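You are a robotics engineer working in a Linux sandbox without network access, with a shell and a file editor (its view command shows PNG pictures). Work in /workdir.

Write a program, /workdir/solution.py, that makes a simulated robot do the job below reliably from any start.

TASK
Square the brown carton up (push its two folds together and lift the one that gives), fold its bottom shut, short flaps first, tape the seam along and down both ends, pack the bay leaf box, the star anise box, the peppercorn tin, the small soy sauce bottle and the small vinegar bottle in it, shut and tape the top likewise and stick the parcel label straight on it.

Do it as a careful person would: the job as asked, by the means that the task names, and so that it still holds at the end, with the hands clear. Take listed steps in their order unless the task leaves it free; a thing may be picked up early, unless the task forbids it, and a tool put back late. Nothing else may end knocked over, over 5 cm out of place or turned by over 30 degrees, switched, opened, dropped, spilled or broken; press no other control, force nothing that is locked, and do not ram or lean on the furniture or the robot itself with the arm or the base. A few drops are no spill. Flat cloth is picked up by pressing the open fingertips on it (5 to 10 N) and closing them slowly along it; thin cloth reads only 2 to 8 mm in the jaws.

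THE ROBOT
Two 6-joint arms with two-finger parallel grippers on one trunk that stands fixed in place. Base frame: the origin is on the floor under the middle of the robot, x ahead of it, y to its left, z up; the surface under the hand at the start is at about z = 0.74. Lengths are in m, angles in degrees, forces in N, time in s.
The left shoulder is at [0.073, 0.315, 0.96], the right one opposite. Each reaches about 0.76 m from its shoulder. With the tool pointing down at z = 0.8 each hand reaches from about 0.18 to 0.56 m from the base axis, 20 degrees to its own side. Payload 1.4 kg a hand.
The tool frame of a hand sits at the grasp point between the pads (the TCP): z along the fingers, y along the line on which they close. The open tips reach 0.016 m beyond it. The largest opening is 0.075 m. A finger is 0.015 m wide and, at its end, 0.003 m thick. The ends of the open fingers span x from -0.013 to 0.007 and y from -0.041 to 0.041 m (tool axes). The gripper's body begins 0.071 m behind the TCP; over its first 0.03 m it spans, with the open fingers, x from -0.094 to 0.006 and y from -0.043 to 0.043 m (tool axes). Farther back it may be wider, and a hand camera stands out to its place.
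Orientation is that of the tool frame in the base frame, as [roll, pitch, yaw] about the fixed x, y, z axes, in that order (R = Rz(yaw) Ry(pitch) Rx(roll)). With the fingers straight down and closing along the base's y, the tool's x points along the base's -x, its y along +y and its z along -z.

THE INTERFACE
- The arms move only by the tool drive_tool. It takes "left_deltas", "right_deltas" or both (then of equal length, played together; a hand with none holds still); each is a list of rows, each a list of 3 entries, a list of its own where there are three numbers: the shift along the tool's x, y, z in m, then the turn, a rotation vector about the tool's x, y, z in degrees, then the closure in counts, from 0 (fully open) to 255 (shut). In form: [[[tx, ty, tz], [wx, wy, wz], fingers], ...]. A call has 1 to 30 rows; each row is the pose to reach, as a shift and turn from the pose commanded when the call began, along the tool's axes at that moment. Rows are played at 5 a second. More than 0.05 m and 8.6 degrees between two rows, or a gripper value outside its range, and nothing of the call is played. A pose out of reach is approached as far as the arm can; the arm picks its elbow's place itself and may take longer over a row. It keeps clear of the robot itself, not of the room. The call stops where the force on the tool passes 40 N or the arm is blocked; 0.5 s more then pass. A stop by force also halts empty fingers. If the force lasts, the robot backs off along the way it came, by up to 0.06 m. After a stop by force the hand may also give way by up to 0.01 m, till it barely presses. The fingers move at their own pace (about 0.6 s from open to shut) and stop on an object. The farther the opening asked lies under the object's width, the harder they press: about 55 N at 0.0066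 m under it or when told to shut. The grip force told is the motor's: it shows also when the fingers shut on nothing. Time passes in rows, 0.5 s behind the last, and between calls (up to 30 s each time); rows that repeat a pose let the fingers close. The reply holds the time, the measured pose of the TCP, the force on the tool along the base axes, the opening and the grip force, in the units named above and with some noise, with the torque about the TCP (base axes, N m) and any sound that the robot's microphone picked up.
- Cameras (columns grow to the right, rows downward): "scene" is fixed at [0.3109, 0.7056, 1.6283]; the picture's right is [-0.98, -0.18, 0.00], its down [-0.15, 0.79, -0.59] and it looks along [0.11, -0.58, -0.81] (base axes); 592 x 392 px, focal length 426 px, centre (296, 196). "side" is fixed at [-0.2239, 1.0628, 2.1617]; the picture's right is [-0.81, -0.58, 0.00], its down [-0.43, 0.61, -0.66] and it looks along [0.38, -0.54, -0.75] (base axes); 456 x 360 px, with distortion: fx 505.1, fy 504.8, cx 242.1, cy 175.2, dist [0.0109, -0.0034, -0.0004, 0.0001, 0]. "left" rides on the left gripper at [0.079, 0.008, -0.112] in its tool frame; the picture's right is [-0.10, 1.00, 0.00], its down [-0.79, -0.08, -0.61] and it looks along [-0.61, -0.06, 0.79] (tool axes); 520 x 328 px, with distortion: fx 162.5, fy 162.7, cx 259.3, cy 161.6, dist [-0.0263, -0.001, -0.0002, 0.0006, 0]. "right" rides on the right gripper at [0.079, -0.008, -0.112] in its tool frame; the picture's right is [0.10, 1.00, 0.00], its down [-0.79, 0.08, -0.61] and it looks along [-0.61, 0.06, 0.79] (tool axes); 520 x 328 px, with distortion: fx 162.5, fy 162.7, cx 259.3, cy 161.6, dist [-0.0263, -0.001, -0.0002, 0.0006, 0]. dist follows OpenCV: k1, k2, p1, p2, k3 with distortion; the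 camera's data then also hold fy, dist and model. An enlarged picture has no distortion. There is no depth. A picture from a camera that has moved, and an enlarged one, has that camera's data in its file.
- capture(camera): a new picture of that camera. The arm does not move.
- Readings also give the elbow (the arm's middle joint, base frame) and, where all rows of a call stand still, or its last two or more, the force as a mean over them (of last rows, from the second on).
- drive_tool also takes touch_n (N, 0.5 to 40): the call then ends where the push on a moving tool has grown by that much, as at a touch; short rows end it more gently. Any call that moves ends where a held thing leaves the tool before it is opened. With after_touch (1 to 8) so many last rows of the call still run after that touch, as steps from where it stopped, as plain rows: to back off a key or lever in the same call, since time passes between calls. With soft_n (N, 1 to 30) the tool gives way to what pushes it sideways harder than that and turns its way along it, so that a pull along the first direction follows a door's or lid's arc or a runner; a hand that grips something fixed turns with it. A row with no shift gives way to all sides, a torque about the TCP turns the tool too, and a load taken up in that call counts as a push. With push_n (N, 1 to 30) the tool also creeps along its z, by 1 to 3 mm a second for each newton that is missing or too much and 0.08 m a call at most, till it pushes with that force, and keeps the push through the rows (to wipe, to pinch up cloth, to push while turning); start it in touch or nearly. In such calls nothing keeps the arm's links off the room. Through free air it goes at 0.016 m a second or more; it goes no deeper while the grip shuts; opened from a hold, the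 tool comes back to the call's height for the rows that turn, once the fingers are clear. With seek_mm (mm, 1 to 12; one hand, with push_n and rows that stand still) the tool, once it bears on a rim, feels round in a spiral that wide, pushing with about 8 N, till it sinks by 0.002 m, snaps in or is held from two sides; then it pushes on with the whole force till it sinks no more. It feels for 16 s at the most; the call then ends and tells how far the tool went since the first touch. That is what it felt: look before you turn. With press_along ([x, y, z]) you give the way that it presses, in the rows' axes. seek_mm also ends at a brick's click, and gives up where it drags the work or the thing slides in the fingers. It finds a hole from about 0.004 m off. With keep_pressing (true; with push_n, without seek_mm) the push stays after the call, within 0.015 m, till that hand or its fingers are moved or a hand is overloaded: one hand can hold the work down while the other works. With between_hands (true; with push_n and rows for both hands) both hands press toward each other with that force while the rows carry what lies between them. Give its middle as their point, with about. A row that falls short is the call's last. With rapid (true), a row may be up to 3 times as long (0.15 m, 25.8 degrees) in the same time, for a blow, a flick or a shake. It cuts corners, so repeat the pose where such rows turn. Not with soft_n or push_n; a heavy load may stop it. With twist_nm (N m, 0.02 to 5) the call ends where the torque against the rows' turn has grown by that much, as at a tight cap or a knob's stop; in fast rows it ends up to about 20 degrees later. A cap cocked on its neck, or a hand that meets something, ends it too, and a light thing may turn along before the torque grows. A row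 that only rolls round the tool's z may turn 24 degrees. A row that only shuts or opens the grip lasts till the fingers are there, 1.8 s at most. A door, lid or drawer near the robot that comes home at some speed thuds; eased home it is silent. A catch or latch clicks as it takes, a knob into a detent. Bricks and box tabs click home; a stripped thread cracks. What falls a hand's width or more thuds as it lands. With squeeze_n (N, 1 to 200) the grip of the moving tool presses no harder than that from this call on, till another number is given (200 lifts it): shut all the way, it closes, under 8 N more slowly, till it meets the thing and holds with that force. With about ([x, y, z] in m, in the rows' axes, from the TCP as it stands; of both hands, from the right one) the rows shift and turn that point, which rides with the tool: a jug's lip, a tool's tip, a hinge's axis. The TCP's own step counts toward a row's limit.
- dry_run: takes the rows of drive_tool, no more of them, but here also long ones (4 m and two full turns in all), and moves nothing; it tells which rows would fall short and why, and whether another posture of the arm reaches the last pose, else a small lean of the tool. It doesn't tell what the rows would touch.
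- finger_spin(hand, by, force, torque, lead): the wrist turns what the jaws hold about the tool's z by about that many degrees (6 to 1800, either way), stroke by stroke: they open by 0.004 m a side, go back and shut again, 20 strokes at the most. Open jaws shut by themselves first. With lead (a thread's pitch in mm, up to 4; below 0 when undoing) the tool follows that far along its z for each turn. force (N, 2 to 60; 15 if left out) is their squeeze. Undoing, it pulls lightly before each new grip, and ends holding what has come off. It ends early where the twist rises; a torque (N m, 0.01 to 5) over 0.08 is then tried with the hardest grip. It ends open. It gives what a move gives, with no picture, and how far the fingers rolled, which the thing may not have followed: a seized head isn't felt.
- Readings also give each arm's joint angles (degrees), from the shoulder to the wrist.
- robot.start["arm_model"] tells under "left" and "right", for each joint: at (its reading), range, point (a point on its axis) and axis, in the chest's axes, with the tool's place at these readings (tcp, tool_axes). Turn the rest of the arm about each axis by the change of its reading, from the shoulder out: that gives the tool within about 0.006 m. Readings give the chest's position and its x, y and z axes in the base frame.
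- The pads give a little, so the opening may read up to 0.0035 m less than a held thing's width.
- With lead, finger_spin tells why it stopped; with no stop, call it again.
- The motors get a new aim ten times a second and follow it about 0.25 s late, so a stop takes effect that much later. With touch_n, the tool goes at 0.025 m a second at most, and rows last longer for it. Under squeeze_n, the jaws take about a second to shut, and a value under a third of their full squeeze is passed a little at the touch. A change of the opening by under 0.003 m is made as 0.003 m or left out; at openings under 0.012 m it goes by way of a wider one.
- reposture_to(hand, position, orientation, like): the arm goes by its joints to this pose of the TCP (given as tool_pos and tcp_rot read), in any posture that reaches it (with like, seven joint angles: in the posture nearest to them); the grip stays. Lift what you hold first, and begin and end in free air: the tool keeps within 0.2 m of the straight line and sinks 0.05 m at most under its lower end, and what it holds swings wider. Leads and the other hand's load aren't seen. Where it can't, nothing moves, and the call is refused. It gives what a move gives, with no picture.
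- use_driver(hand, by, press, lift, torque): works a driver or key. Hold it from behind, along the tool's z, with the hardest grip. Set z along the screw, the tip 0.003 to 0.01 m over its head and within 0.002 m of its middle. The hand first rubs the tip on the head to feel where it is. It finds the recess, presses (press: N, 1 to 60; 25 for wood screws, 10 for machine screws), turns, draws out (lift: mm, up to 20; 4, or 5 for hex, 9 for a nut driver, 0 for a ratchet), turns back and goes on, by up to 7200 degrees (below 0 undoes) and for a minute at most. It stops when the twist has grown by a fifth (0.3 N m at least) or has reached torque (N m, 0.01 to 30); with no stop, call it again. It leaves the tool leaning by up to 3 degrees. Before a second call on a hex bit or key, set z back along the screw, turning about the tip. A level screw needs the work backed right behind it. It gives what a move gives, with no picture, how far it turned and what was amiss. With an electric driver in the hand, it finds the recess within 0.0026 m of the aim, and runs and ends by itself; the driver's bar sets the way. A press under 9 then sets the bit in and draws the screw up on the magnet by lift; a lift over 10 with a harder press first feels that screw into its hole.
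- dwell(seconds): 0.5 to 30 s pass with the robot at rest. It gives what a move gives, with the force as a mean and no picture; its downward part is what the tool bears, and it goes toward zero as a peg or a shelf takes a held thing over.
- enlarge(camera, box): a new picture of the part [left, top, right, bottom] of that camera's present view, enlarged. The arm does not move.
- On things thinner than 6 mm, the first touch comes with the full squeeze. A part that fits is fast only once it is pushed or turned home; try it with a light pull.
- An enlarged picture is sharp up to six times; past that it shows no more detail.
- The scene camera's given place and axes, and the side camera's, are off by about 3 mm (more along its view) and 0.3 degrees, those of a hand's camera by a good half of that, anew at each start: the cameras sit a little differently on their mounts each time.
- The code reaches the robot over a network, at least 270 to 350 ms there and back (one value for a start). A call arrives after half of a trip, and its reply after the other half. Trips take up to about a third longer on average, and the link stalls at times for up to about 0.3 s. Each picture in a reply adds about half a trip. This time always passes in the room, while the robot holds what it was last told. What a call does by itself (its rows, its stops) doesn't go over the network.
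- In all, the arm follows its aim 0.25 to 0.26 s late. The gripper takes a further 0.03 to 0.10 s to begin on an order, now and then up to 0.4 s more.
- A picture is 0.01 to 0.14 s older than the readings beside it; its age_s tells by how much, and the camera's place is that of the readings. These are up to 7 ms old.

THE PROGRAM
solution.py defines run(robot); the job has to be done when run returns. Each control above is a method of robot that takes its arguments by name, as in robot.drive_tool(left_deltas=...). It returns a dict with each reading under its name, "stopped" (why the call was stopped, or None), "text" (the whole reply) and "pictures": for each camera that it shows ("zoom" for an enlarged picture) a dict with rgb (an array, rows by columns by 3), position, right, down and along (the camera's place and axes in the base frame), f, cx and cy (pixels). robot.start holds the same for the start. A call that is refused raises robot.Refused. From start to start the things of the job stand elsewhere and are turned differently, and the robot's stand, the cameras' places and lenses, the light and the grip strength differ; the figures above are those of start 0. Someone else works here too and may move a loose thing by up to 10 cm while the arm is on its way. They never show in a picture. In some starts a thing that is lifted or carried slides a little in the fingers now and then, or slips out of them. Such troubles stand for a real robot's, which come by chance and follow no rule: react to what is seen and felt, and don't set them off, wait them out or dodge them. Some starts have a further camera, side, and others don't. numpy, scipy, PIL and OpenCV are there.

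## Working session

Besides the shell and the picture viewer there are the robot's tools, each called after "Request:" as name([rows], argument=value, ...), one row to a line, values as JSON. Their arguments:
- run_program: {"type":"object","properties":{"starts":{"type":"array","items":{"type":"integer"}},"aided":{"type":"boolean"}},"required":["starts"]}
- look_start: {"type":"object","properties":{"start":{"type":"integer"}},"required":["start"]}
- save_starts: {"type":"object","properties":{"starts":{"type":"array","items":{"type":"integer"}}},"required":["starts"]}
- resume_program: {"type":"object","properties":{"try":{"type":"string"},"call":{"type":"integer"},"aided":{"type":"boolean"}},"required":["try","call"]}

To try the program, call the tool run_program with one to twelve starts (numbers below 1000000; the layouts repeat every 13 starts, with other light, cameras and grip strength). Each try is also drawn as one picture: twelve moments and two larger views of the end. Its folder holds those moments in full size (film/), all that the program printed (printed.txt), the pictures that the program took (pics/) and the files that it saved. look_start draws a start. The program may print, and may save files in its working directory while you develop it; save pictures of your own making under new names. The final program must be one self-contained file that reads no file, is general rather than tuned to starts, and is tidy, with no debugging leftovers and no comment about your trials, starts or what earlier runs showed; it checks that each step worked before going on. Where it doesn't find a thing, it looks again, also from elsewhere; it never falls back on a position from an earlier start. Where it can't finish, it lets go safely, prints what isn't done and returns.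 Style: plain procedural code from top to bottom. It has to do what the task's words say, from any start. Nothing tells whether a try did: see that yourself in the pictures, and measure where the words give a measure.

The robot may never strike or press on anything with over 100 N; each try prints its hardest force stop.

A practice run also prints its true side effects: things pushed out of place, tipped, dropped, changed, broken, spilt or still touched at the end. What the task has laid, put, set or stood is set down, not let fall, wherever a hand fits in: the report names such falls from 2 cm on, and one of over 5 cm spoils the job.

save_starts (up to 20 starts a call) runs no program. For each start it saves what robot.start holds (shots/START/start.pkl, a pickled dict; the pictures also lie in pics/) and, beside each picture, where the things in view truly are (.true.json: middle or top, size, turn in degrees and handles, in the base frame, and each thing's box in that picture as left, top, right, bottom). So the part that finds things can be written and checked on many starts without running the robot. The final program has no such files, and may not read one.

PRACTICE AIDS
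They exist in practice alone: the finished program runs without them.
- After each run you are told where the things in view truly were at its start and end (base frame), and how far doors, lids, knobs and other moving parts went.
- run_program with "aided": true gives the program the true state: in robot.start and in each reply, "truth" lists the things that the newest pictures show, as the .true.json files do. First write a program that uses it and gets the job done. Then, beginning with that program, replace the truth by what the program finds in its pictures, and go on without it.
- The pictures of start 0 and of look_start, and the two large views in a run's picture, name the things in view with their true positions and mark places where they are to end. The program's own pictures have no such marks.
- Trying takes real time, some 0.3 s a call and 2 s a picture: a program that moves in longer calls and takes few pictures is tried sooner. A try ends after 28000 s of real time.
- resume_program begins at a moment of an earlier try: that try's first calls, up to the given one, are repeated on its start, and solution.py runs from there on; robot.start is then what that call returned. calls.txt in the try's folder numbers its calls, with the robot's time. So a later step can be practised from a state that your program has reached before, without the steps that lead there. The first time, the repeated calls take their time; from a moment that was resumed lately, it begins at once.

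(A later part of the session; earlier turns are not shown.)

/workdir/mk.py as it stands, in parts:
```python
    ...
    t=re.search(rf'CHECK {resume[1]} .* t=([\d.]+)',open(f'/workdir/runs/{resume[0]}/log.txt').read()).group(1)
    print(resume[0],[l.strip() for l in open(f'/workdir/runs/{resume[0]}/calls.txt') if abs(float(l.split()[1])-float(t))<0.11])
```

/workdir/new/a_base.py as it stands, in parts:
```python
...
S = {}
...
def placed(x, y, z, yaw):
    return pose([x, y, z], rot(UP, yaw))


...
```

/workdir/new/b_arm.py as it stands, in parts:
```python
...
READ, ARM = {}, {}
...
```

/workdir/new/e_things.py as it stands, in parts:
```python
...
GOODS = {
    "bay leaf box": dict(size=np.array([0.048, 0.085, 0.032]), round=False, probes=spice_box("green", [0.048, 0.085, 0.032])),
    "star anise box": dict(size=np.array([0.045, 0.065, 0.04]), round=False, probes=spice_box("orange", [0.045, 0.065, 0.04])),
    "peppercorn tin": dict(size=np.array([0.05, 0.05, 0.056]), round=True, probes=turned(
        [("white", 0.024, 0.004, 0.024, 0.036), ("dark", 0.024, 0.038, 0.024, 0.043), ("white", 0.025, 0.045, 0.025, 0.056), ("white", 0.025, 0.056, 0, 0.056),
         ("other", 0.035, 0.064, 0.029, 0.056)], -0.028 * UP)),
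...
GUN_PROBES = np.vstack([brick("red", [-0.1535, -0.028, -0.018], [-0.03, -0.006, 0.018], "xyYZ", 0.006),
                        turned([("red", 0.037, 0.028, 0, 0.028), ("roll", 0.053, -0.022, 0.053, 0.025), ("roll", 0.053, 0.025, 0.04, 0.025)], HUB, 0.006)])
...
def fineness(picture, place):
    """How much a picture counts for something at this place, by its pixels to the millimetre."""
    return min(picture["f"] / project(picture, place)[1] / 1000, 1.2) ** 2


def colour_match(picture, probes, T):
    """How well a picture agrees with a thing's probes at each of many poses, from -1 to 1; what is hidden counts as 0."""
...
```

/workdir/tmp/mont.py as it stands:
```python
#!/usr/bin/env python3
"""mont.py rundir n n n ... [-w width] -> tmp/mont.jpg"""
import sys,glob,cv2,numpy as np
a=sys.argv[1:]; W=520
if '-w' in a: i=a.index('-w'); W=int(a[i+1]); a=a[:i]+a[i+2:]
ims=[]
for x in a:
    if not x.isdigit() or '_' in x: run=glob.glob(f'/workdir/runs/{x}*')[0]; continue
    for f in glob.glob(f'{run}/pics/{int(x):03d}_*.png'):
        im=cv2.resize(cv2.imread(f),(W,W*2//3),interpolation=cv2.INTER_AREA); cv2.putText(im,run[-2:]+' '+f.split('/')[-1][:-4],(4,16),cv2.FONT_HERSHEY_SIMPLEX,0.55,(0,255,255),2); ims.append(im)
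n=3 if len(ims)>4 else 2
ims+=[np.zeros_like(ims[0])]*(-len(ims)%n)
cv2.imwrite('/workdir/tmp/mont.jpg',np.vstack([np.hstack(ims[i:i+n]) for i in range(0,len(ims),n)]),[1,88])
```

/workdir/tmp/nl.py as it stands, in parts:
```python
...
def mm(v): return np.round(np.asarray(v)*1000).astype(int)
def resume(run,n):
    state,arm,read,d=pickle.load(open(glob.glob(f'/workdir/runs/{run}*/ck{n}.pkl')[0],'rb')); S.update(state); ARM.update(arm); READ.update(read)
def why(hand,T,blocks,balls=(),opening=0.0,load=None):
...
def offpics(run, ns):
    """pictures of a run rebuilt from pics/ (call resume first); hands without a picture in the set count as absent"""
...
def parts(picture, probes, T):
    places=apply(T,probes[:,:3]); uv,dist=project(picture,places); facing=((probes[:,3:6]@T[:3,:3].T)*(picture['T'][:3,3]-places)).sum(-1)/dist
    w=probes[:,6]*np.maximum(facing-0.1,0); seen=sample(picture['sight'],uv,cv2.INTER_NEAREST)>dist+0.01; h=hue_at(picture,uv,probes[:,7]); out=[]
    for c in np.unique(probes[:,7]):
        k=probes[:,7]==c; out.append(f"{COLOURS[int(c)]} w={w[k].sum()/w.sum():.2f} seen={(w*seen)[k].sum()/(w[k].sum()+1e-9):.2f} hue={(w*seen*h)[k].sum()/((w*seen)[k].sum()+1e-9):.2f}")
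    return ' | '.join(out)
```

```bash
cd /workdir/tmp; python3 - <<'E'
import pickle,glob
for f in sorted(glob.glob('/workdir/runs/*/rec*.pkl')):
    r=pickle.load(open(f,'rb'))
    if r.get('tag')=='survey': print(f, len(r['pictures']), len(r.get('all') or r.get('truth') or []), list(r['S']['things'])[:3] if 'S' in r else None)
E
ls /workdir/runs | tr '\n' ' '
```

```text
/workdir/runs/067_start0/rec01.pkl 26 21 []
/workdir/runs/067_start1/rec01.pkl 26 21 []
/workdir/runs/067_start8/rec01.pkl 26 19 []
/workdir/runs/102_start41/rec01.pkl 26 19 ['carton', 'board', 'gun']
/workdir/runs/102_start42/rec01.pkl 26 21 ['carton', 'board', 'gun']
/workdir/runs/102_start43/rec01.pkl 26 21 ['carton', 'board', 'gun']
/workdir/runs/102_start44/rec01.pkl 26 23 ['carton', 'board', 'gun']
/workdir/runs/102_start45/rec01.pkl 26 22 ['carton', 'board', 'gun']
/workdir/runs/102_start46/rec01.pkl 26 22 ['carton', 'board', 'gun']
/workdir/runs/102_start47/rec01.pkl 26 19 ['carton', 'board', 'gun']
/workdir/runs/102_start48/rec01.pkl 26 20 ['carton', 'board', 'gun']
002_start0 003_start0 004_start0 005_start0 006_start0 007_start0 008_start0 009_start0 010_start0 011_start0 012_start0 013_start0 014_start0 015_start0 016_start0 017_start0 018_start0 019_start0 020_start0 021_start0 022_start0 023_start0 024_start0 025_start0 026_start0 027_start0 028_start0 029_start0 030_start13 030_start26 031_start0 032_start13 033_start13 034_start13 035_start13 036_start13 037_start13 038_start13 039_start13 040_start13 041_start13 042_start13 043_start13 044_start13 045_start13 046_start13 047_start13 048_start13 049_start13 050_start13 051_start13 052_start13 053_start13 054_start13 055_start13 056_start13 057_start13 058_start13 059_start13 060_start13 061_start13 062_start13 063_start13 064_start13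 064_start16 064_start3 066_start0 067_start0 067_start1 067_start8 068_start0 069_start0 070_start0 071_start0 072_start0 073_start0 074_start0 075_start0 076_start0 077_start0 078_start0 079_start0 080_start0 081_start0 082_start0 083_start0 084_start0 085_start0 086_start0 087_start0 088_start0 089_start0 090_start1 091_start1 092_start2 092_start4 092_start5 093_start110 093_start2 093_start215 093_start320 093_start425 093_start530 094_start0 095_start0 096_start1 097_start1 098_start41 098_start42 098_start43 098_start44 098_start45 098_start46 099_start0 100_start0 101_start0 102_start41 102_start42 102_start43 102_start44 102_start45 102_start46 102_start47 102_start48 
```

```bash
cd /workdir/tmp; mkdir -p sv; cat > mksv.py <<'E'
exec(open('nl.py').read())
for d in sorted(glob.glob('/workdir/runs/09[0-9]*')+glob.glob('/workdir/runs/1[0-9][0-9]*')):
    run=d.split('/')[-1]
    if not os.path.exists(d+'/ck0.pkl') or os.path.exists(f'sv/{run}.pkl'): continue
    state,arm,read,dd=pickle.load(open(d+'/ck0.pkl','rb')); S.clear(); S.update(state); ARM.update(arm); READ.update(read)
    if not dd['truth'] or 'board' not in S['things']: continue
    fs=sorted(os.path.basename(f) for f in glob.glob(d+'/pics/*.png')); fs=[f for f in fs if not f.startswith('000')]
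    ns=[int(f[:3]) for f in fs]; k=next(i for i,f in enumerate(fs) if 'zoom' in f); nz=3*len(S['whole'])
    P=[]
    for i in range(0,k,2): P+=offpics(run,ns[i:i+2])
    P+=offpics(run,ns[k:k+nz+2])
    pickle.dump(dict(pictures=P,truth=dd['truth'],shift=dd['shift'],things=S['things'],edges=S['edges']),open(f'sv/{run}.pkl','wb')); print(run,len(P),len(dd['truth']),list(S['whole']))
E
python3 mksv.py; du -sh sv
```

```text
4.0K	svTraceback (most recent call last):
  File "/workdir/tmp/mksv.py", line 8, in <module>
    ns=[int(f[:3]) for f in fs]; k=next(i for i,f in enumerate(fs) if 'zoom' in f); nz=3*len(S['whole'])
                                   ~~~~^^^^^^^^^^^^^^^^^^^^^^^^^^^^^^^^^^^^^^^^^^^
StopIteration
```

```bash
cd /workdir/runs; for d in 09* 10*; do echo -n "$d:$(ls $d/pics 2>/dev/null | grep -c png):$(ls $d | grep -c ck) "; done; cd ../tmp; sed -i "s/^    ns=\[int/    if not any('zoom' in f for f in fs): continue\n    ns=[int/" mksv.py; python3 mksv.py; du -sh sv
```

```text
090_start1:0:3 091_start1:0:2 092_start2:0:0 092_start4:0:0 092_start5:0:0 093_start110:0:0 093_start2:0:0 093_start215:0:0 093_start320:0:0 093_start425:0:0 093_start530:0:0 094_start0:0:0 095_start0:0:0 096_start1:0:0 097_start1:0:14 098_start41:55:2 098_start42:56:1 098_start43:98:5 098_start44:55:2 098_start45:66:2 098_start46:38:1 099_start0:4:0 100_start0:4:0 101_start0:4:0 102_start41:197:5 102_start42:177:5 102_start43:169:7 102_start44:62:2 102_start45:106:5 102_start46:241:14 102_start47:105:5 102_start48:232:14 098_start41 24 19 ['scene', 'side']
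098_start42 24 21 ['scene', 'side']
098_start43 24 21 ['scene', 'side']
098_start44 24 23 ['scene', 'side']
098_start45 24 22 ['scene', 'side']
098_start46 24 22 ['scene', 'side']
102_start41 24 19 ['scene', 'side']
102_start42 24 21 ['scene', 'side']
102_start43 24 21 ['scene', 'side']
102_start44 24 23 ['scene', 'side']
102_start45 24 22 ['scene', 'side']
102_start46 24 22 ['scene', 'side']
102_start47 24 19 ['scene', 'side']
102_start48 24 20 ['scene', 'side']
440M	sv
```

```bash
cd /workdir/tmp; rm sv/098*; for n in $(ls ../shots | sort -n); do [ -f ../shots/$n/pics/000_side.png ] || echo -n "noside:$n "; done; echo; ls ../shots/0/pics; cat > t10.py <<'E'
exec(open('nl.py').read())
names=sys.argv[1].split(','); verbose=len(sys.argv)>2
log=lambda *a:None
TN={"gun": "red tape gun", "label": "parcel label", "carton": "brown carton"}
for f in sorted(glob.glob('sv/*.pkl')):
    r=pickle.load(open(f,'rb'))
    S.clear(); S.update(things=dict(r['things']),dropped=set(),edges=r['edges'],upper=None,lower=None); P=r['pictures']
    for name in names:
        t=r['truth'].get(TN.get(name,name))
        if not t: continue
        T=placed(*(np.array(t['centre'][:2])+r['shift'][:2]),r['things'][name][2,3],t['yaw']); probes=GUN_PROBES if name=='gun' else GOODS[name]['probes']
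        m=np.array([colour_match(p,probes,T[None])[0] for p in P]); k=np.argsort(-m*[fineness(p,T[:3,3]) for p in P])
        print(f[3:-4],name[:10],'found miss',mm(r['things'][name][:2,3]-T[:2,3]),m[k[:5]].round(2))
        if verbose:
            for i in k[:2]: print('     ',P[i]['n'],P[i]['camera'],parts(P[i],probes,T))
E
python3 t10.py "peppercorn tin" v
```

```text
000_left.json
000_left.png
000_left.true.json
000_right.json
000_right.png
000_right.true.json
000_scene.json
000_scene.png
000_scene.true.json
000_side.json
000_side.png
000_side.true.json
102_start41 peppercorn found miss [1 4] [0.65 0.63 0.53 0.64 0.48]
      43 side white w=0.70 seen=1.00 hue=0.64 | dark w=0.03 seen=1.00 hue=-0.20 | other w=0.28 seen=1.00 hue=0.99
      14 left white w=0.65 seen=1.00 hue=0.56 | dark w=0.02 seen=1.00 hue=0.65 | other w=0.33 seen=1.00 hue=1.00
102_start42 peppercorn found miss [0 1] [0.81 0.7  0.64 0.03 0.54]
      43 side white w=0.67 seen=1.00 hue=0.86 | dark w=0.02 seen=1.00 hue=0.74 | other w=0.31 seen=1.00 hue=0.99
      28 left white w=0.70 seen=1.00 hue=0.69 | dark w=0.04 seen=1.00 hue=0.94 | other w=0.25 seen=1.00 hue=0.98
102_start43 peppercorn found miss [ 124 -155] [0.7  0.54 0.55 0.51 0.6 ]
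      40 scene white w=0.68 seen=1.00 hue=0.70 | dark w=0.02 seen=1.00 hue=0.40 | other w=0.30 seen=1.00 hue=1.00
      43 side white w=0.72 seen=1.00 hue=0.46 | dark w=0.04 seen=1.00 hue=0.79 | other w=0.23 seen=1.00 hue=1.00
102_start44 peppercorn found miss [ 2 -2] [0.48 0.56 0.31 0.76 0.64]
      43 side white w=0.72 seen=1.00 hue=0.37 | dark w=0.04 seen=1.00 hue=0.92 | other w=0.24 seen=1.00 hue=0.97
      42 side white w=0.72 seen=1.00 hue=0.54 | dark w=0.04 seen=1.00 hue=0.89 | other w=0.24 seen=1.00 hue=0.83
102_start45 peppercorn found miss [199  11] [0.58 0.83 0.74 0.62 0.55]
      43 side white w=0.69 seen=1.00 hue=0.52 | dark w=0.02 seen=1.00 hue=-0.04 | other w=0.29 seen=1.00 hue=0.98
      17 left white w=0.61 seen=1.00 hue=0.94 | dark w=0.01 seen=1.00 hue=-0.06 | other w=0.39 seen=1.00 hue=0.92
102_start46 peppercorn found miss [0 1] [0.8  0.2  0.47 0.63 0.62]
      41 scene white w=0.66 seen=1.00 hue=0.88 | dark w=0.01 seen=1.00 hue=-0.22 | other w=0.33 seen=1.00 hue=0.95
      44 side white w=0.72 seen=1.00 hue=0.40 | dark w=0.05 seen=1.00 hue=0.75 | other w=0.23 seen=1.00 hue=-0.45
102_start47 peppercorn found miss [-2  1] [0.31 0.16 0.64 0.49 0.49]
      43 side white w=0.69 seen=0.62 hue=0.61 | dark w=0.02 seen=0.94 hue=0.05 | other w=0.28 seen=0.28 hue=0.98
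      40 scene white w=0.73 seen=1.00 hue=0.08 | dark w=0.05 seen=1.00 hue=0.60 | other w=0.22 seen=1.00 hue=0.41
102_start48 peppercorn found miss [1 1] [0.78 0.54 0.23 0.63 0.6 ]
      40 scene white w=0.68 seen=1.00 hue=0.80 | dark w=0.02 seen=1.00 hue=0.91 | other w=0.29 seen=1.00 hue=0.99
      43 side white w=0.72 seen=1.00 hue=0.45 | dark w=0.04 seen=1.00 hue=0.98 | other w=0.23 seen=1.00 hue=1.00
```

```bash
cd /workdir; for s in 43 45 46 48; do echo == $s; grep -E "^tape|FAILED|CHECK (4|5|8|9) " runs/102_start$s/log.txt | cut -c1-120; done; ls runs/102_start4[3568]/m*.jpg
```

```text
== 43
CHECK 4 fold its bottom flaps t=643.0 cpu=61 04:05 292MB
tape [9 9 9 9 9 9 9 9 8 9 9 1 1 0 0 8 8 7 8]
FAILED the tape does not lie all along the seam ['Traceback (most recent call last):', ' step()', ' File "solution.py", 
tape [10 9 9 9 9 9 9 9 9 9 9 2 2 2 2 9 9 9 9]
CHECK 5 tape its bottom t=999.6 cpu=77 04:17 292MB
FAILED the peppercorn tin is not to be seen [' pack_good(name, *places[name])', ' File "solution.py", line 2181, in pack
FAILED the peppercorn tin is not to be seen [' pack_good(name, *places[name])', ' File "solution.py", line 2181, in pack
== 45
CHECK 4 fold its bottom flaps t=565.2 cpu=57 04:03 293MB
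FAILED the tape gun has lost the carton [' step()', ' File "solution.py", line 1898, in tape_seam', ' ~~~~~~~~~^^', ' wa
tape [9 9 9 9 9 9 9 8 9 8 9 1 1 1 1 9 8 7 8]
FAILED the tape does not lie all along the seam ['Traceback (most recent call last):', ' step()', ' File "solution.py", 
== 46
CHECK 4 fold its bottom flaps t=545.7 cpu=61 04:02 287MB
tape [0 0 9 9 9 8 9 9 9 9 8 3 2 3 3 8 7 7 8]
FAILED the tape does not lie all along the seam ['Traceback (most recent call last):', ' step()', ' File "solution.py", 
tape [10 10 9 9 9 8 9 9 9 9 9 7 7 7 7 8 8 8 8]
CHECK 5 tape its bottom t=894.6 cpu=77 04:14 287MB
CHECK 8 fold its top flaps t=1483.8 cpu=114 04:31 287MB
tape [9 9 9 9 9 9 9 9 8 8 9 6 6 7 6 9 9 9 9]
CHECK 9 tape its top t=1652.2 cpu=122 04:37 287MB
== 48
CHECK 4 fold its bottom flaps t=546.1 cpu=57 04:02 293MB
tape [9 9 9 8 8 8 8 8 8 8 8 4 3 3 3 9 8 8 8]
CHECK 5 tape its bottom t=715.5 cpu=64 04:07 293MB
CHECK 8 fold its top flaps t=1352.0 cpu=103 04:26 293MB
tape [10 8 9 9 9 9 8 9 9 8 9 4 3 4 4 9 9 8 8]
CHECK 9 tape its top t=1522.5 cpu=109 04:32 293MB
runs/102_start43/m0.jpg
runs/102_start43/m1.jpg
runs/102_start43/m2.jpg
runs/102_start43/m3.jpg
runs/102_start45/m0.jpg
runs/102_start45/m1.jpg
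runs/102_start45/m2.jpg
runs/102_start46/m0.jpg
runs/102_start46/m1.jpg
runs/102_start46/m2.jpg
runs/102_start46/m3.jpg
runs/102_start46/m4.jpg
runs/102_start46/m5.jpg
runs/102_start48/m0.jpg
runs/102_start48/m1.jpg
runs/102_start48/m2.jpg
runs/102_start48/m3.jpg
```

View /workdir/runs/102_start43/m1.jpg

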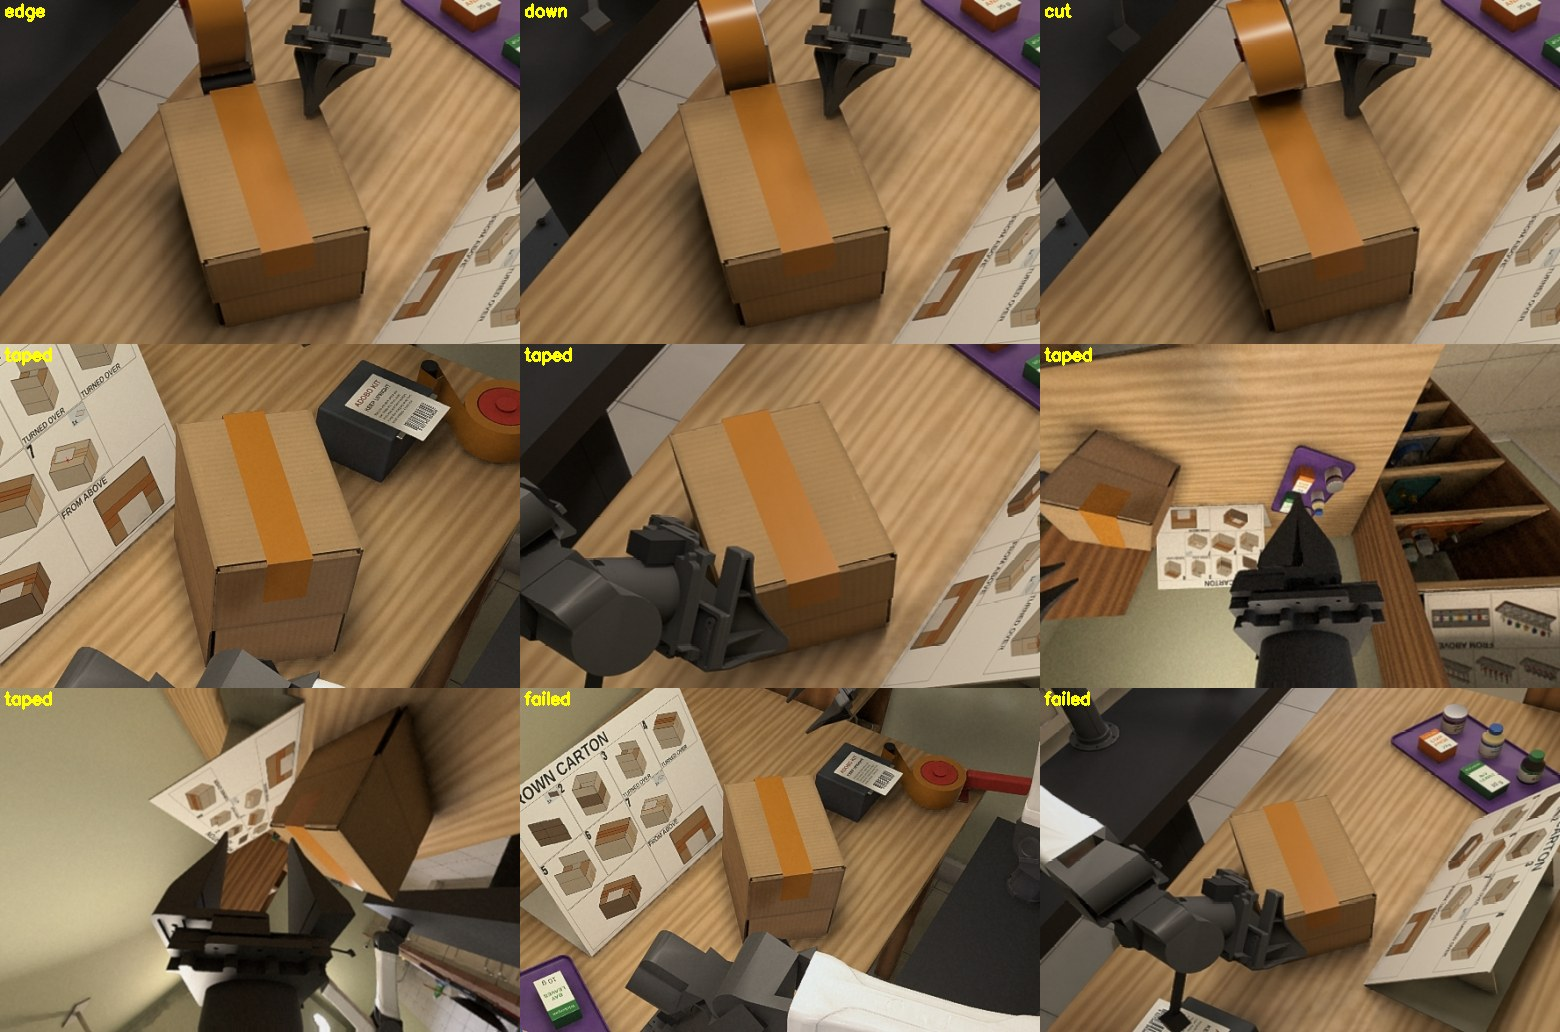

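```bash
cd /workdir/tmp; cat > t11.py <<'E'
exec(open('nl.py').read())
log=lambda *a:None
import re
def sets(run):
    d=glob.glob(f'/workdir/runs/{run}*')[0]; calls=[l.split() for l in open(d+'/calls.txt')]
    return d
for run,ck in (('102_start41',4),('102_start43',4),('102_start45',4),('102_start46',4),('102_start48',4)):
    d=sets(run); fs=sorted(os.path.basename(f)[:-4] for f in glob.glob(d+'/pics/*.png'))
    print(run,' '.join(f.replace('_zoom','z').replace('_left','l').replace('_right','r') for f in fs if int(f[:3])>280))
E
python3 t11.py; grep -B3 -E "^tape" ../runs/102_start4[13568]/log.txt | grep -E "carton|tape" | cut -c9-140
```

```text
102_start41 287z 288z 289l 290r 291z 297z 298z 299l 300r 303z 307z 312z 314z 315z 316l 317r 321z 322z 323l 324r 338z 358z 359z 360l 361r 390z 391z 392l 393r 406z 410z 411z 412r 413z 414z 416r 419z 420z 421r 424z 425z 426r 433z 434z 435l 445z 467z 483z 490z 495z 510z 511z 512l 513r 514z 515z 516l 517r 518z 519z 527z 528z 529l 530r 533z 534z 535r 536z 537z 538r 542z 543z 544r 547z 548z 549r 550z 551z 552r 555z 556z 557r 560z 561z 562r 563z 564z 565r 568z 570z 571r 572z 573z
102_start43 295z 296z 297l 298r 312z 316z 317z 318r 325z 326z 327l 337z 359z 375z 383z 387z 402z 403z 404l 405r 406z 407z 408l 409r 410z 411z 419z 420z 421l 422r 426z 427z 428r 435z 436z 437l 446z 468z 484z 491z 495z 510z 511z 512l 513r 514z 515z 516l 517r 521z 522z 523l 524r 549z 550z 551l 552r 556z 557z 558l 559r 571z 572z 573l 574r 575z 579z 580z 581l 582r 607z 613z 614z 615l 616z 617z 618l 620z 621z 622l 623z 624z 634z 635z 636l 638z 639z 640l 641z 642z 643l 646z 647z 648l 649z 650z
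102_start45 283z 305z 322z 327z 328z 347z 348z 349l 350r 353z 354z 355r 362z 363z 364l 374z 395z 411z 418z 422z 437z 438z 439l 440r 441z 442z 443l 444r 445z 446z
102_start46 288z 306z 314z 318z 333z 334z 335l 336r 337z 338z 339l 340r 341z 342z 351z 352z 353l 354r 357z 358z 359r 366z 367z 368l 378z 399z 416z 423z 427z 442z 443z 444l 445r 446z 447z 448l 449r 454z 455z 456l 457r 480z 481z 482l 483r 488z 489z 490l 491r 499z 500z 501l 502r 503z 507z 508z 509l 510r 533z 539z 540z 541l 549z 550z 565l 567z 568z 569l 576z 577z 578l 594l 596z 597z 598l 605z 606z 607l 623l 625z 626z 627l 645z 646z 647l 654z 655z 671l 674z 675z 676l 684z 685z 700l 706z 707z 708l 709r 730z 750z 751z 752l 753r 778z 779z 780l 781r 793z 797z 798z 799r 806z 807z 808l 818z 839z 855z 863z 867z 881z 882z 883l 884r 885z 886z 887l 888r 892z 893z 894l 895r 918z 919z 920l 921r 922z 925z 926z 927r 937z 938z 939z 940z 941l 942r 950z 951z 952l 953r 958z 959z 960l 961r
102_start48 287z 304z 311z 315z 330z 331z 332l 333r 334z 335z 336l 337r 343z 344z 345l 346r 371z 372z 373l 374r 378z 379z 380l 381r 390z 391z 392l 393r 394z 398z 399z 400l 401r 418z 424z 425z 426l 433z 434z 435r 451l 453z 454z 455l 462z 463z 464r 480l 482z 483z 484l 491z 492z 493r 509l 511z 512z 513l 532z 533z 534l 543z 544z 545l 546r 561l 563z 564z 565l 585z 586z 587l 594z 595z 596l 597r 613l 618z 619z 620l 621r 638z 658z 659z 660l 661r 686z 687z 688l 689r 702z 706z 707z 708r 715z 716z 717l 726z 748z 764z 771z 775z 790z 791z 792l 793r 794z 795z 796l 797r 801z 802z 803l 804r 822z 823z 824l 825r 826z 829z 830z 831r 840z 841z 842z 843z 844l 845r 853z 854z 855l 856r 861z 862z 863l 864r 869z 870z 871l 872r 877z 878z 879l 880r 934z 935z 936l 937r 938z 939z 940l 941r 942z 945z 946z 947r 961z 962z 963r
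102_start41/log.txt-carton [516 -78] moved [5 2] 2 0.22/0.57/456 0.15/0.57/474 miss [2 7] 1
102_start41/log.txt:tape [9 9 9 9 9 9 9 8 8 8 8 5 4 4 4 9 5 -1 -1]
102_start43/log.txt-carton [444 -148] moved [7 -4] 3 0.33/0.54/517 0.21/0.57/565 miss [1 -2] -0
102_start43/log.txt:tape [9 9 9 9 9 9 9 9 8 9 9 1 1 0 0 8 8 7 8]
102_start43/log.txt-carton [465 -152] moved [22 -5] 2 0.31/1.00/477 0.31/1.00/477 miss [0 -1] -0
102_start43/log.txt:tape [10 9 9 9 9 9 9 9 9 9 9 2 2 2 2 9 9 9 9]
102_start45/log.txt-carton [468 -145] moved [28 -14] 5 0.31/0.60/588 0.31/0.60/588 miss [1 0] 0
102_start45/log.txt:tape [9 9 9 9 9 9 9 8 9 8 9 1 1 1 1 9 8 7 8]
102_start46/log.txt-carton [442 -149] moved [8 -2] 3 0.29/0.58/495 0.18/1.00/526 miss [0 -1] 0
102_start46/log.txt:tape [0 0 9 9 9 8 9 9 9 9 8 3 2 3 3 8 7 7 8]
102_start46/log.txt-carton [457 -149] moved [13 3] 1 0.29/0.57/482 0.29/0.57/482 miss [-1 0] -0
102_start46/log.txt:tape [10 10 9 9 9 8 9 9 9 9 9 7 7 7 7 8 8 8 8]
102_start46/log.txt-carton [435 -157] moved [-1 0] 0 0.27/0.39/354 0.14/0.29/425 miss [-1 0] -0
102_start46/log.txt:tape [9 9 9 9 9 9 9 9 8 8 9 6 6 7 6 9 9 9 9]
102_start48/log.txt-carton [512 -82] moved [6 0] 3 0.31/0.44/464 0.19/0.52/499 miss [2 -2] 1
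102_start48/log.txt:tape [9 9 9 8 8 8 8 8 8 8 8 4 3 3 3 9 8 8 8]
102_start48/log.txt-carton [509 -151] moved [2 -1] 0 0.28/0.36/340 0.14/0.11/402 miss [-2 0] -0
102_start48/log.txt:tape [10 8 9 9 9 9 8 9 9 8 9 4 3 4 4 9 9 8 8]
```

```bash
cd /workdir; grep -E '^roll \[|^roof|^carton|^gun grip' runs/102_start45/log.txt | sed 's/heard: //' | cut -c1-100 | awk '/^gun grip/{n++} n>=2' | paste - - | head -48; echo; grep -E '^roll \[|^roof|^gun grip' runs/102_start46/log.txt | sed 's/heard: //' | cut -c1-100 | awk '/^gun grip/{n++} n==2' | head -18 | paste - -
```

```text
gun grip [0 -1 -1] [-0.9 0.1 0.2] 0.0217	carton [441 -131] moved [13 4] 1 0.24/0.33/345 miss [2 1] 0
roof [0 -1 4] c=[440 -132 911] y=41 t=90 lw=90 B:l91,r90,f90,b90 T:l0	roll [-146 -5] 86 0 at [-2 -144 -1] trim [1 -1 -3]
roll [-134 -5] 86 0 at [-3 -132 -14] trim [3 -2 3]	roll [-126 -5] 86 2 at [0 -125 -7] trim [3 0 4]
roll [-126 -5] 86 5 at [-1 -118 -8] trim [4 0 6]	roll [-126 -5] 86 5 at [-1 -118 -8] trim [5 0 8]
roll [-118 5] 86 5.0 at [0 -117 4] trim [5 0 8]	roll [-118 15] 86 5.0 at [0 -116 13] trim [5 0 9] rip
roll [-118 24] 86 4.9 at [1 -117 24] trim [4 0 10] rip	roll [-118 34] 86 4.2 at [0 -117 34] trim [4 0 10]
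roll [-118 45] 86 3.5 at [0 -117 46] trim [4 0 9] rip	roll [-118 55] 86 3.0 at [1 -117 55] trim [4 0 9]
roll [-118 64] 86 3.0 at [-2 -84 65] trim [5 0 8] rip	roll [-84 64] 83 5 at [-2 -72 63] trim [6 -8 0] rip
roll [-67 64] 81 5 at [3 -70 63] trim [4 -6 0]	roll [-50 64] 78 5 at [1 -59 63] trim [3 0 0]
roll [-33 64] 76 5 at [0 -37 63] trim [3 3 0] rip	roll [-17 64] 75 5 at [-1 -19 63] trim [3 4 0] rip
roll [0 64] 75 5 at [1 -2 63] trim [3 6 0] rip	roll [18 64] 66 5 at [-1 20 63] trim [4 4 0] rip
roll [35 64] 58 5 at [-4 37 63] trim [6 3 0] rip	roll [53 64] 49 5 at [0 52 63] trim [6 4 0] rip
roll [70 64] 40 5 at [1 73 62] trim [6 2 0] rip	roll [85 62] 40 3.5 at [0 78 62] trim [6 7 0] rip
roll [93 62] 40 3.5 at [0 92 62] trim [5 7 0]	roll [101 62] 40 3.5 at [0 102 62] trim [5 7 0]
roll [109 62] 40 3.5 at [0 109 62] trim [6 7 0] rip	roll [117 62] 40 3.5 at [0 127 50] trim [5 0 0]
roll [127 50] 40 4.5 at [-21 85 67] trim [20 0 -12]	roll [100 38] 40 4.5 at [-7 48 66] trim [25 0 -31] snap, rip
roll [100 27] 40 4.5 at [2 40 62] trim [24 0 -35] rip	roll [100 15] 40 4.5 at [4 37 60] trim [21 0 -35]
carton [440 -130] moved [0 1] 0 0.33/0.32/550 0.24/1.00/577 miss [0 2] 0	gun grip [2 -1 -1] [-0.7 0.2 -0.1] 0.0217
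carton [440 -131] moved [0 0] 0 0.31/0.29/332 miss [0 2] 0	roof [-7 7 2] c=[452 -136 911] y=41 t=90 lw=90 B:l91,r90,f90,b90 T:l0
roll [-146 -5] 86 0 at [-1 -144 -3] trim [1 -1 -2]	roll [-134 -5] 86 0 at [-1 -139 -12] trim [1 3 3]
roll [-126 -5] 86 2 at [1 -136 -4] trim [1 0 2]	roll [-126 -5] 86 5 at [0 -132 -5] trim [0 0 2]
roll [-126 -5] 86 5 at [1 -132 -5] trim [0 0 1]	roll [-132 5] 86 5.0 at [-3 -132 -2] trim [2 0 6]
roll [-132 15] 86 5.0 at [-4 -132 11] trim [5 0 8]	roll [-132 24] 86 4.9 at [-1 -131 23] trim [6 0 9] rip
roll [-132 34] 86 4.2 at [0 -132 34] trim [6 0 10] rip	roll [-132 45] 86 3.5 at [1 -133 46] trim [5 0 9]
roll [-132 55] 86 3.0 at [4 -123 61] trim [2 0 4]	roll [-132 64] 86 3.0 at [-2 -93 64] trim [3 0 5]
roll [-93 64] 85 5 at [-3 -85 62] trim [5 -5 0] rip	roll [-74 64] 82 5 at [1 -80 62] trim [4 -1 0] rip
roll [-56 64] 79 5 at [2 -59 62] trim [3 1 0] rip	roll [-37 64] 76 5 at [1 -40 62] trim [3 3 0] rip
roll [-19 64] 75 5 at [0 -20 62] trim [3 4 0] rip	roll [0 64] 75 5 at [0 -3 63] trim [3 6 0] rip
roll [18 64] 66 5 at [-2 23 62] trim [5 3 0] rip	roll [35 64] 58 5 at [-3 36 62] trim [7 2 0]
roll [53 64] 49 5 at [-2 51 62] trim [9 3 0] rip	roll [70 64] 40 5 at [3 71 61] trim [7 3 0] rip
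roll [85 61] 40 3.5 at [2 81 61] trim [6 6 0]	roll [93 61] 40 3.5 at [0 90 62] trim [6 7 0] rip
roll [101 61] 40 3.5 at [1 102 61] trim [5 7 0]	roll [109 61] 40 3.5 at [-2 120 40] trim [7 -1 0]
roll [120 40] 40 4.5 at [0 110 43] trim [7 0 -2] rip	roll [110 30] 40 4.5 at [3 109 33] trim [5 0 -4]
roll [109 20] 40 4.5 at [3 109 21] trim [3 0 -5] rip	roll [109 11] 40 4.5 at [0 107 10] trim [3 0 -4] rip
roll [107 1] 40 4.5 at [0 107 0] trim [3 0 -4]	roll [107 -9] 40 4.5 at [0 107 -9] trim [3 0 -4]
roll [107 -9] 48 4.5 at [2 106 -13] trim [2 0 -1]	roll [107 -9] 56 4.5 at [-1 95 -8] trim [3 0 -2] snap
roll [107 -9] 64 4.5 at [10 99 0] trim [-4 0 -8]	roll [127 -9] 50 0 at [-6 126 -18] trim [0 0 -2]
carton [468 -145] moved [28 -14] 5 0.31/0.60/588 0.31/0.60/588 miss [1 0] 0	

gun grip [1 -1 -2] [-0.9 0.2 0.1] 0.0219	roof [-3 4 3] c=[434 -145 911] y=40 t=90 lw=90 B:l92,r90,f90,b90 T:l-0
roll [-146 -5] 86 0 at [-3 -144 -6] trim [2 -1 1]	roll [-134 -5] 86 0 at [0 -134 -10] trim [2 0 4]
roll [-126 -5] 86 2 at [-2 -124 -7] trim [3 0 5]	roll [-126 -5] 86 5 at [-2 -120 -7] trim [5 0 6]
roll [-126 -5] 86 5 at [-2 -120 -7] trim [6 0 7]	roll [-120 5] 86 5.0 at [0 -118 0] trim [6 0 10]
roll [-120 15] 86 5.0 at [0 -118 13] trim [7 0 11] rip	roll [-120 24] 86 4.9 at [-1 -118 23] trim [7 0 12] rip
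roll [-120 34] 86 4.2 at [1 -119 36] trim [6 0 12]	roll [-120 45] 86 3.5 at [1 -119 46] trim [5 0 11]
roll [-120 55] 86 3.0 at [1 -120 54] trim [4 0 11] rip	roll [-120 64] 86 3.0 at [3 -112 69] trim [2 0 9]
roll [-120 75] 86 3.0 at [-6 -78 73] trim [6 0 9]	roll [-78 64] 82 5 at [6 -70 71] trim [2 -6 0] snap, rip
roll [-62 64] 80 5 at [6 -68 71] trim [-2 -1 0]	roll [-47 64] 78 5 at [3 -57 71] trim [-4 6 0]
```

```bash
cd /workdir; tmp/mont.py 102_start45 283 305 322 327 328 418 422 102_start46 288 337 -w 560
```

```text
(no output)
```

View /workdir/tmp/mont.jpg

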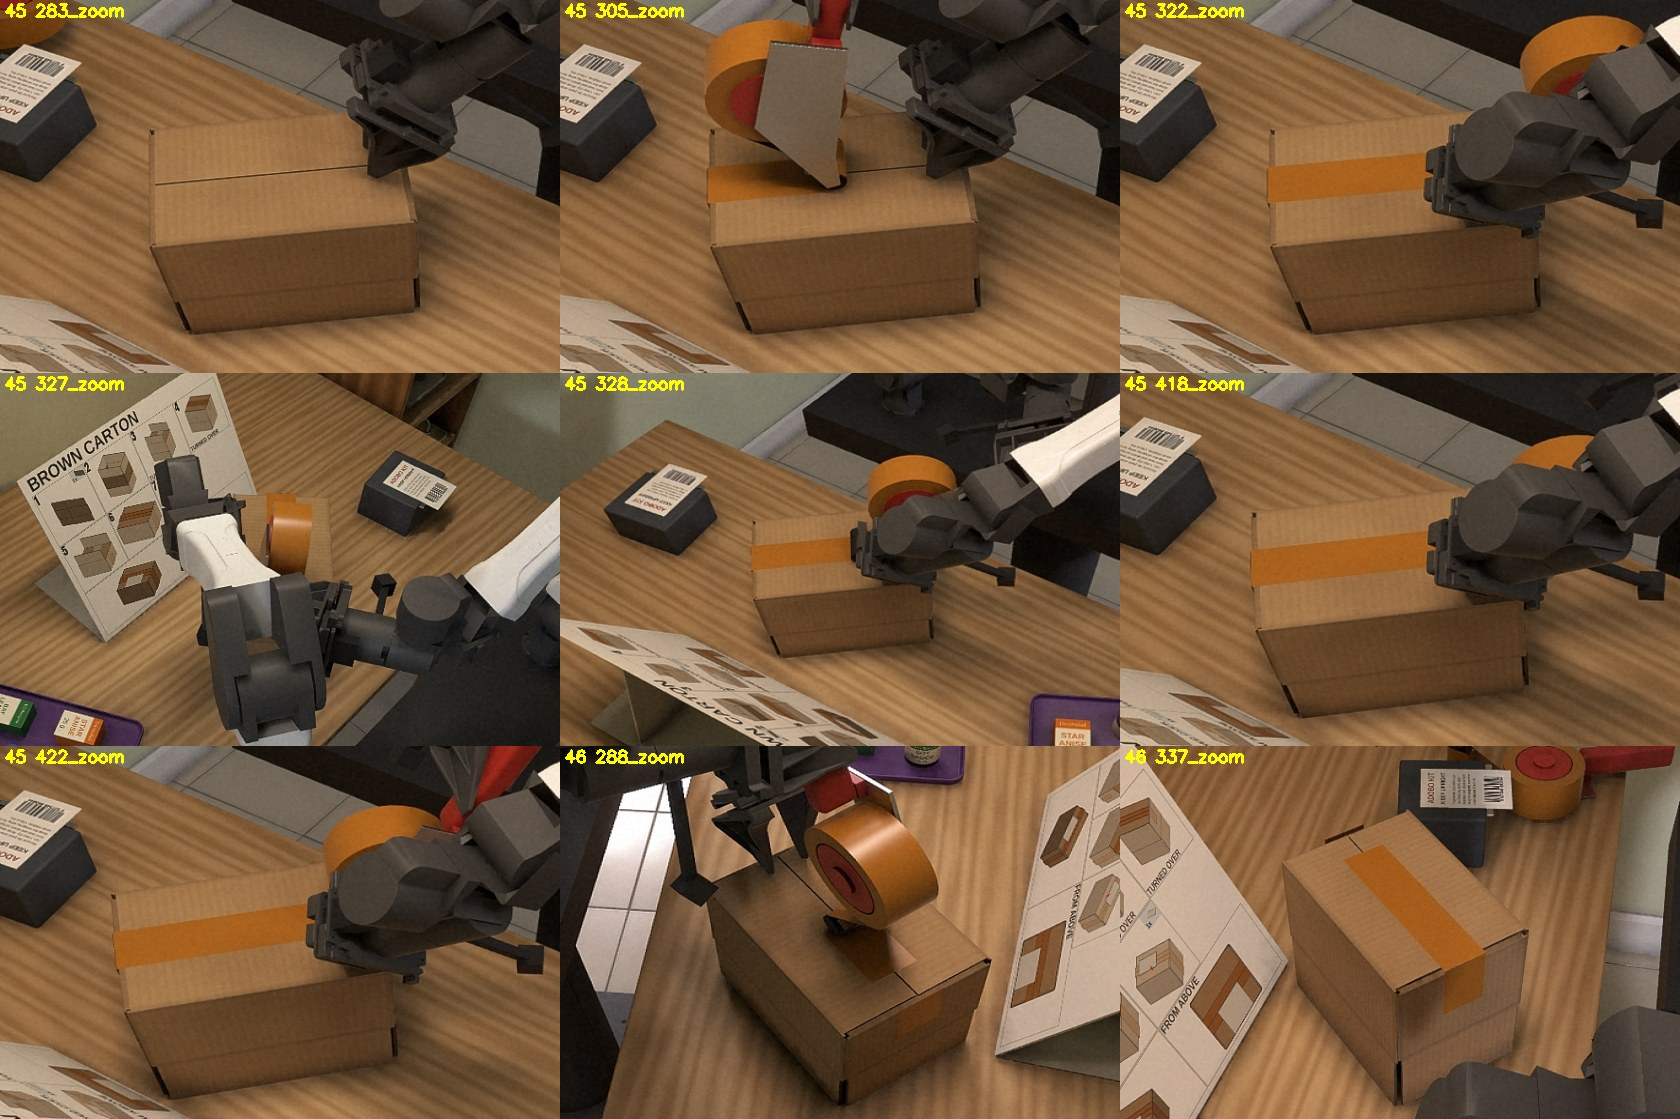

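```bash
cd /workdir; tmp/mont.py 102_start41 483 490 495 514 515 516 -w 600; for d in runs/102* runs/097*; do echo -n "$d: "; grep '^roll \[' $d/log.txt | awk '{s=""; if ($0 ~ /snap/) s="S"; else if ($0 ~ /rip/) s="r"; else s="."; if ($2=="[-146") printf "\n   "; if ($5=="4.5" && p!="4.5") printf " | "; if ($5=="5" && $4!="86" && q=="86") printf " | "; printf s; p=$5; q=$4}'; echo; done
```

```text
runs/102_start41: 
   .....r.rr..r | r..r.rr.rr.rr.. | r......S..
runs/102_start42: 
runs/102_start43: 
   ......rr.r.r | r..r.rrrrrr..r. | r.r.r..S..
   .....rr.r..r | r.rrrrrr.r.r.. | r.r.r..S..
runs/102_start44: 
runs/102_start45: 
   ......rr.r.r | r..rrrrrrrr..r. | .Sr.
   .......rr... | rrrrrrr.rr.r.. | r.rr...S..
runs/102_start46: 
   ......rr..r.. | S..r.rrrrr..r.r. | r.r.r.S...
   ......rr.r.r | r.rr.rr.......S | r.rr...S..
   ...r.S.r.rr. | r.rr.rr.rrr...r | r.r.rSrS..
runs/102_start47: 
runs/102_start48: 
   ......rrr...r | ..rrrrrrrr.... | r.rr...S..
   ...r.S.r.rr. | r.rrr.r.rrr.r.. | r.r.rSrS..
runs/097_start1: 
   ......r.r... | r.rr.rr.rrr.r.. | r.rr..S...
   ...r.Sr.r... | r.rr.rr.rrr...r | r.r.rSS...
```

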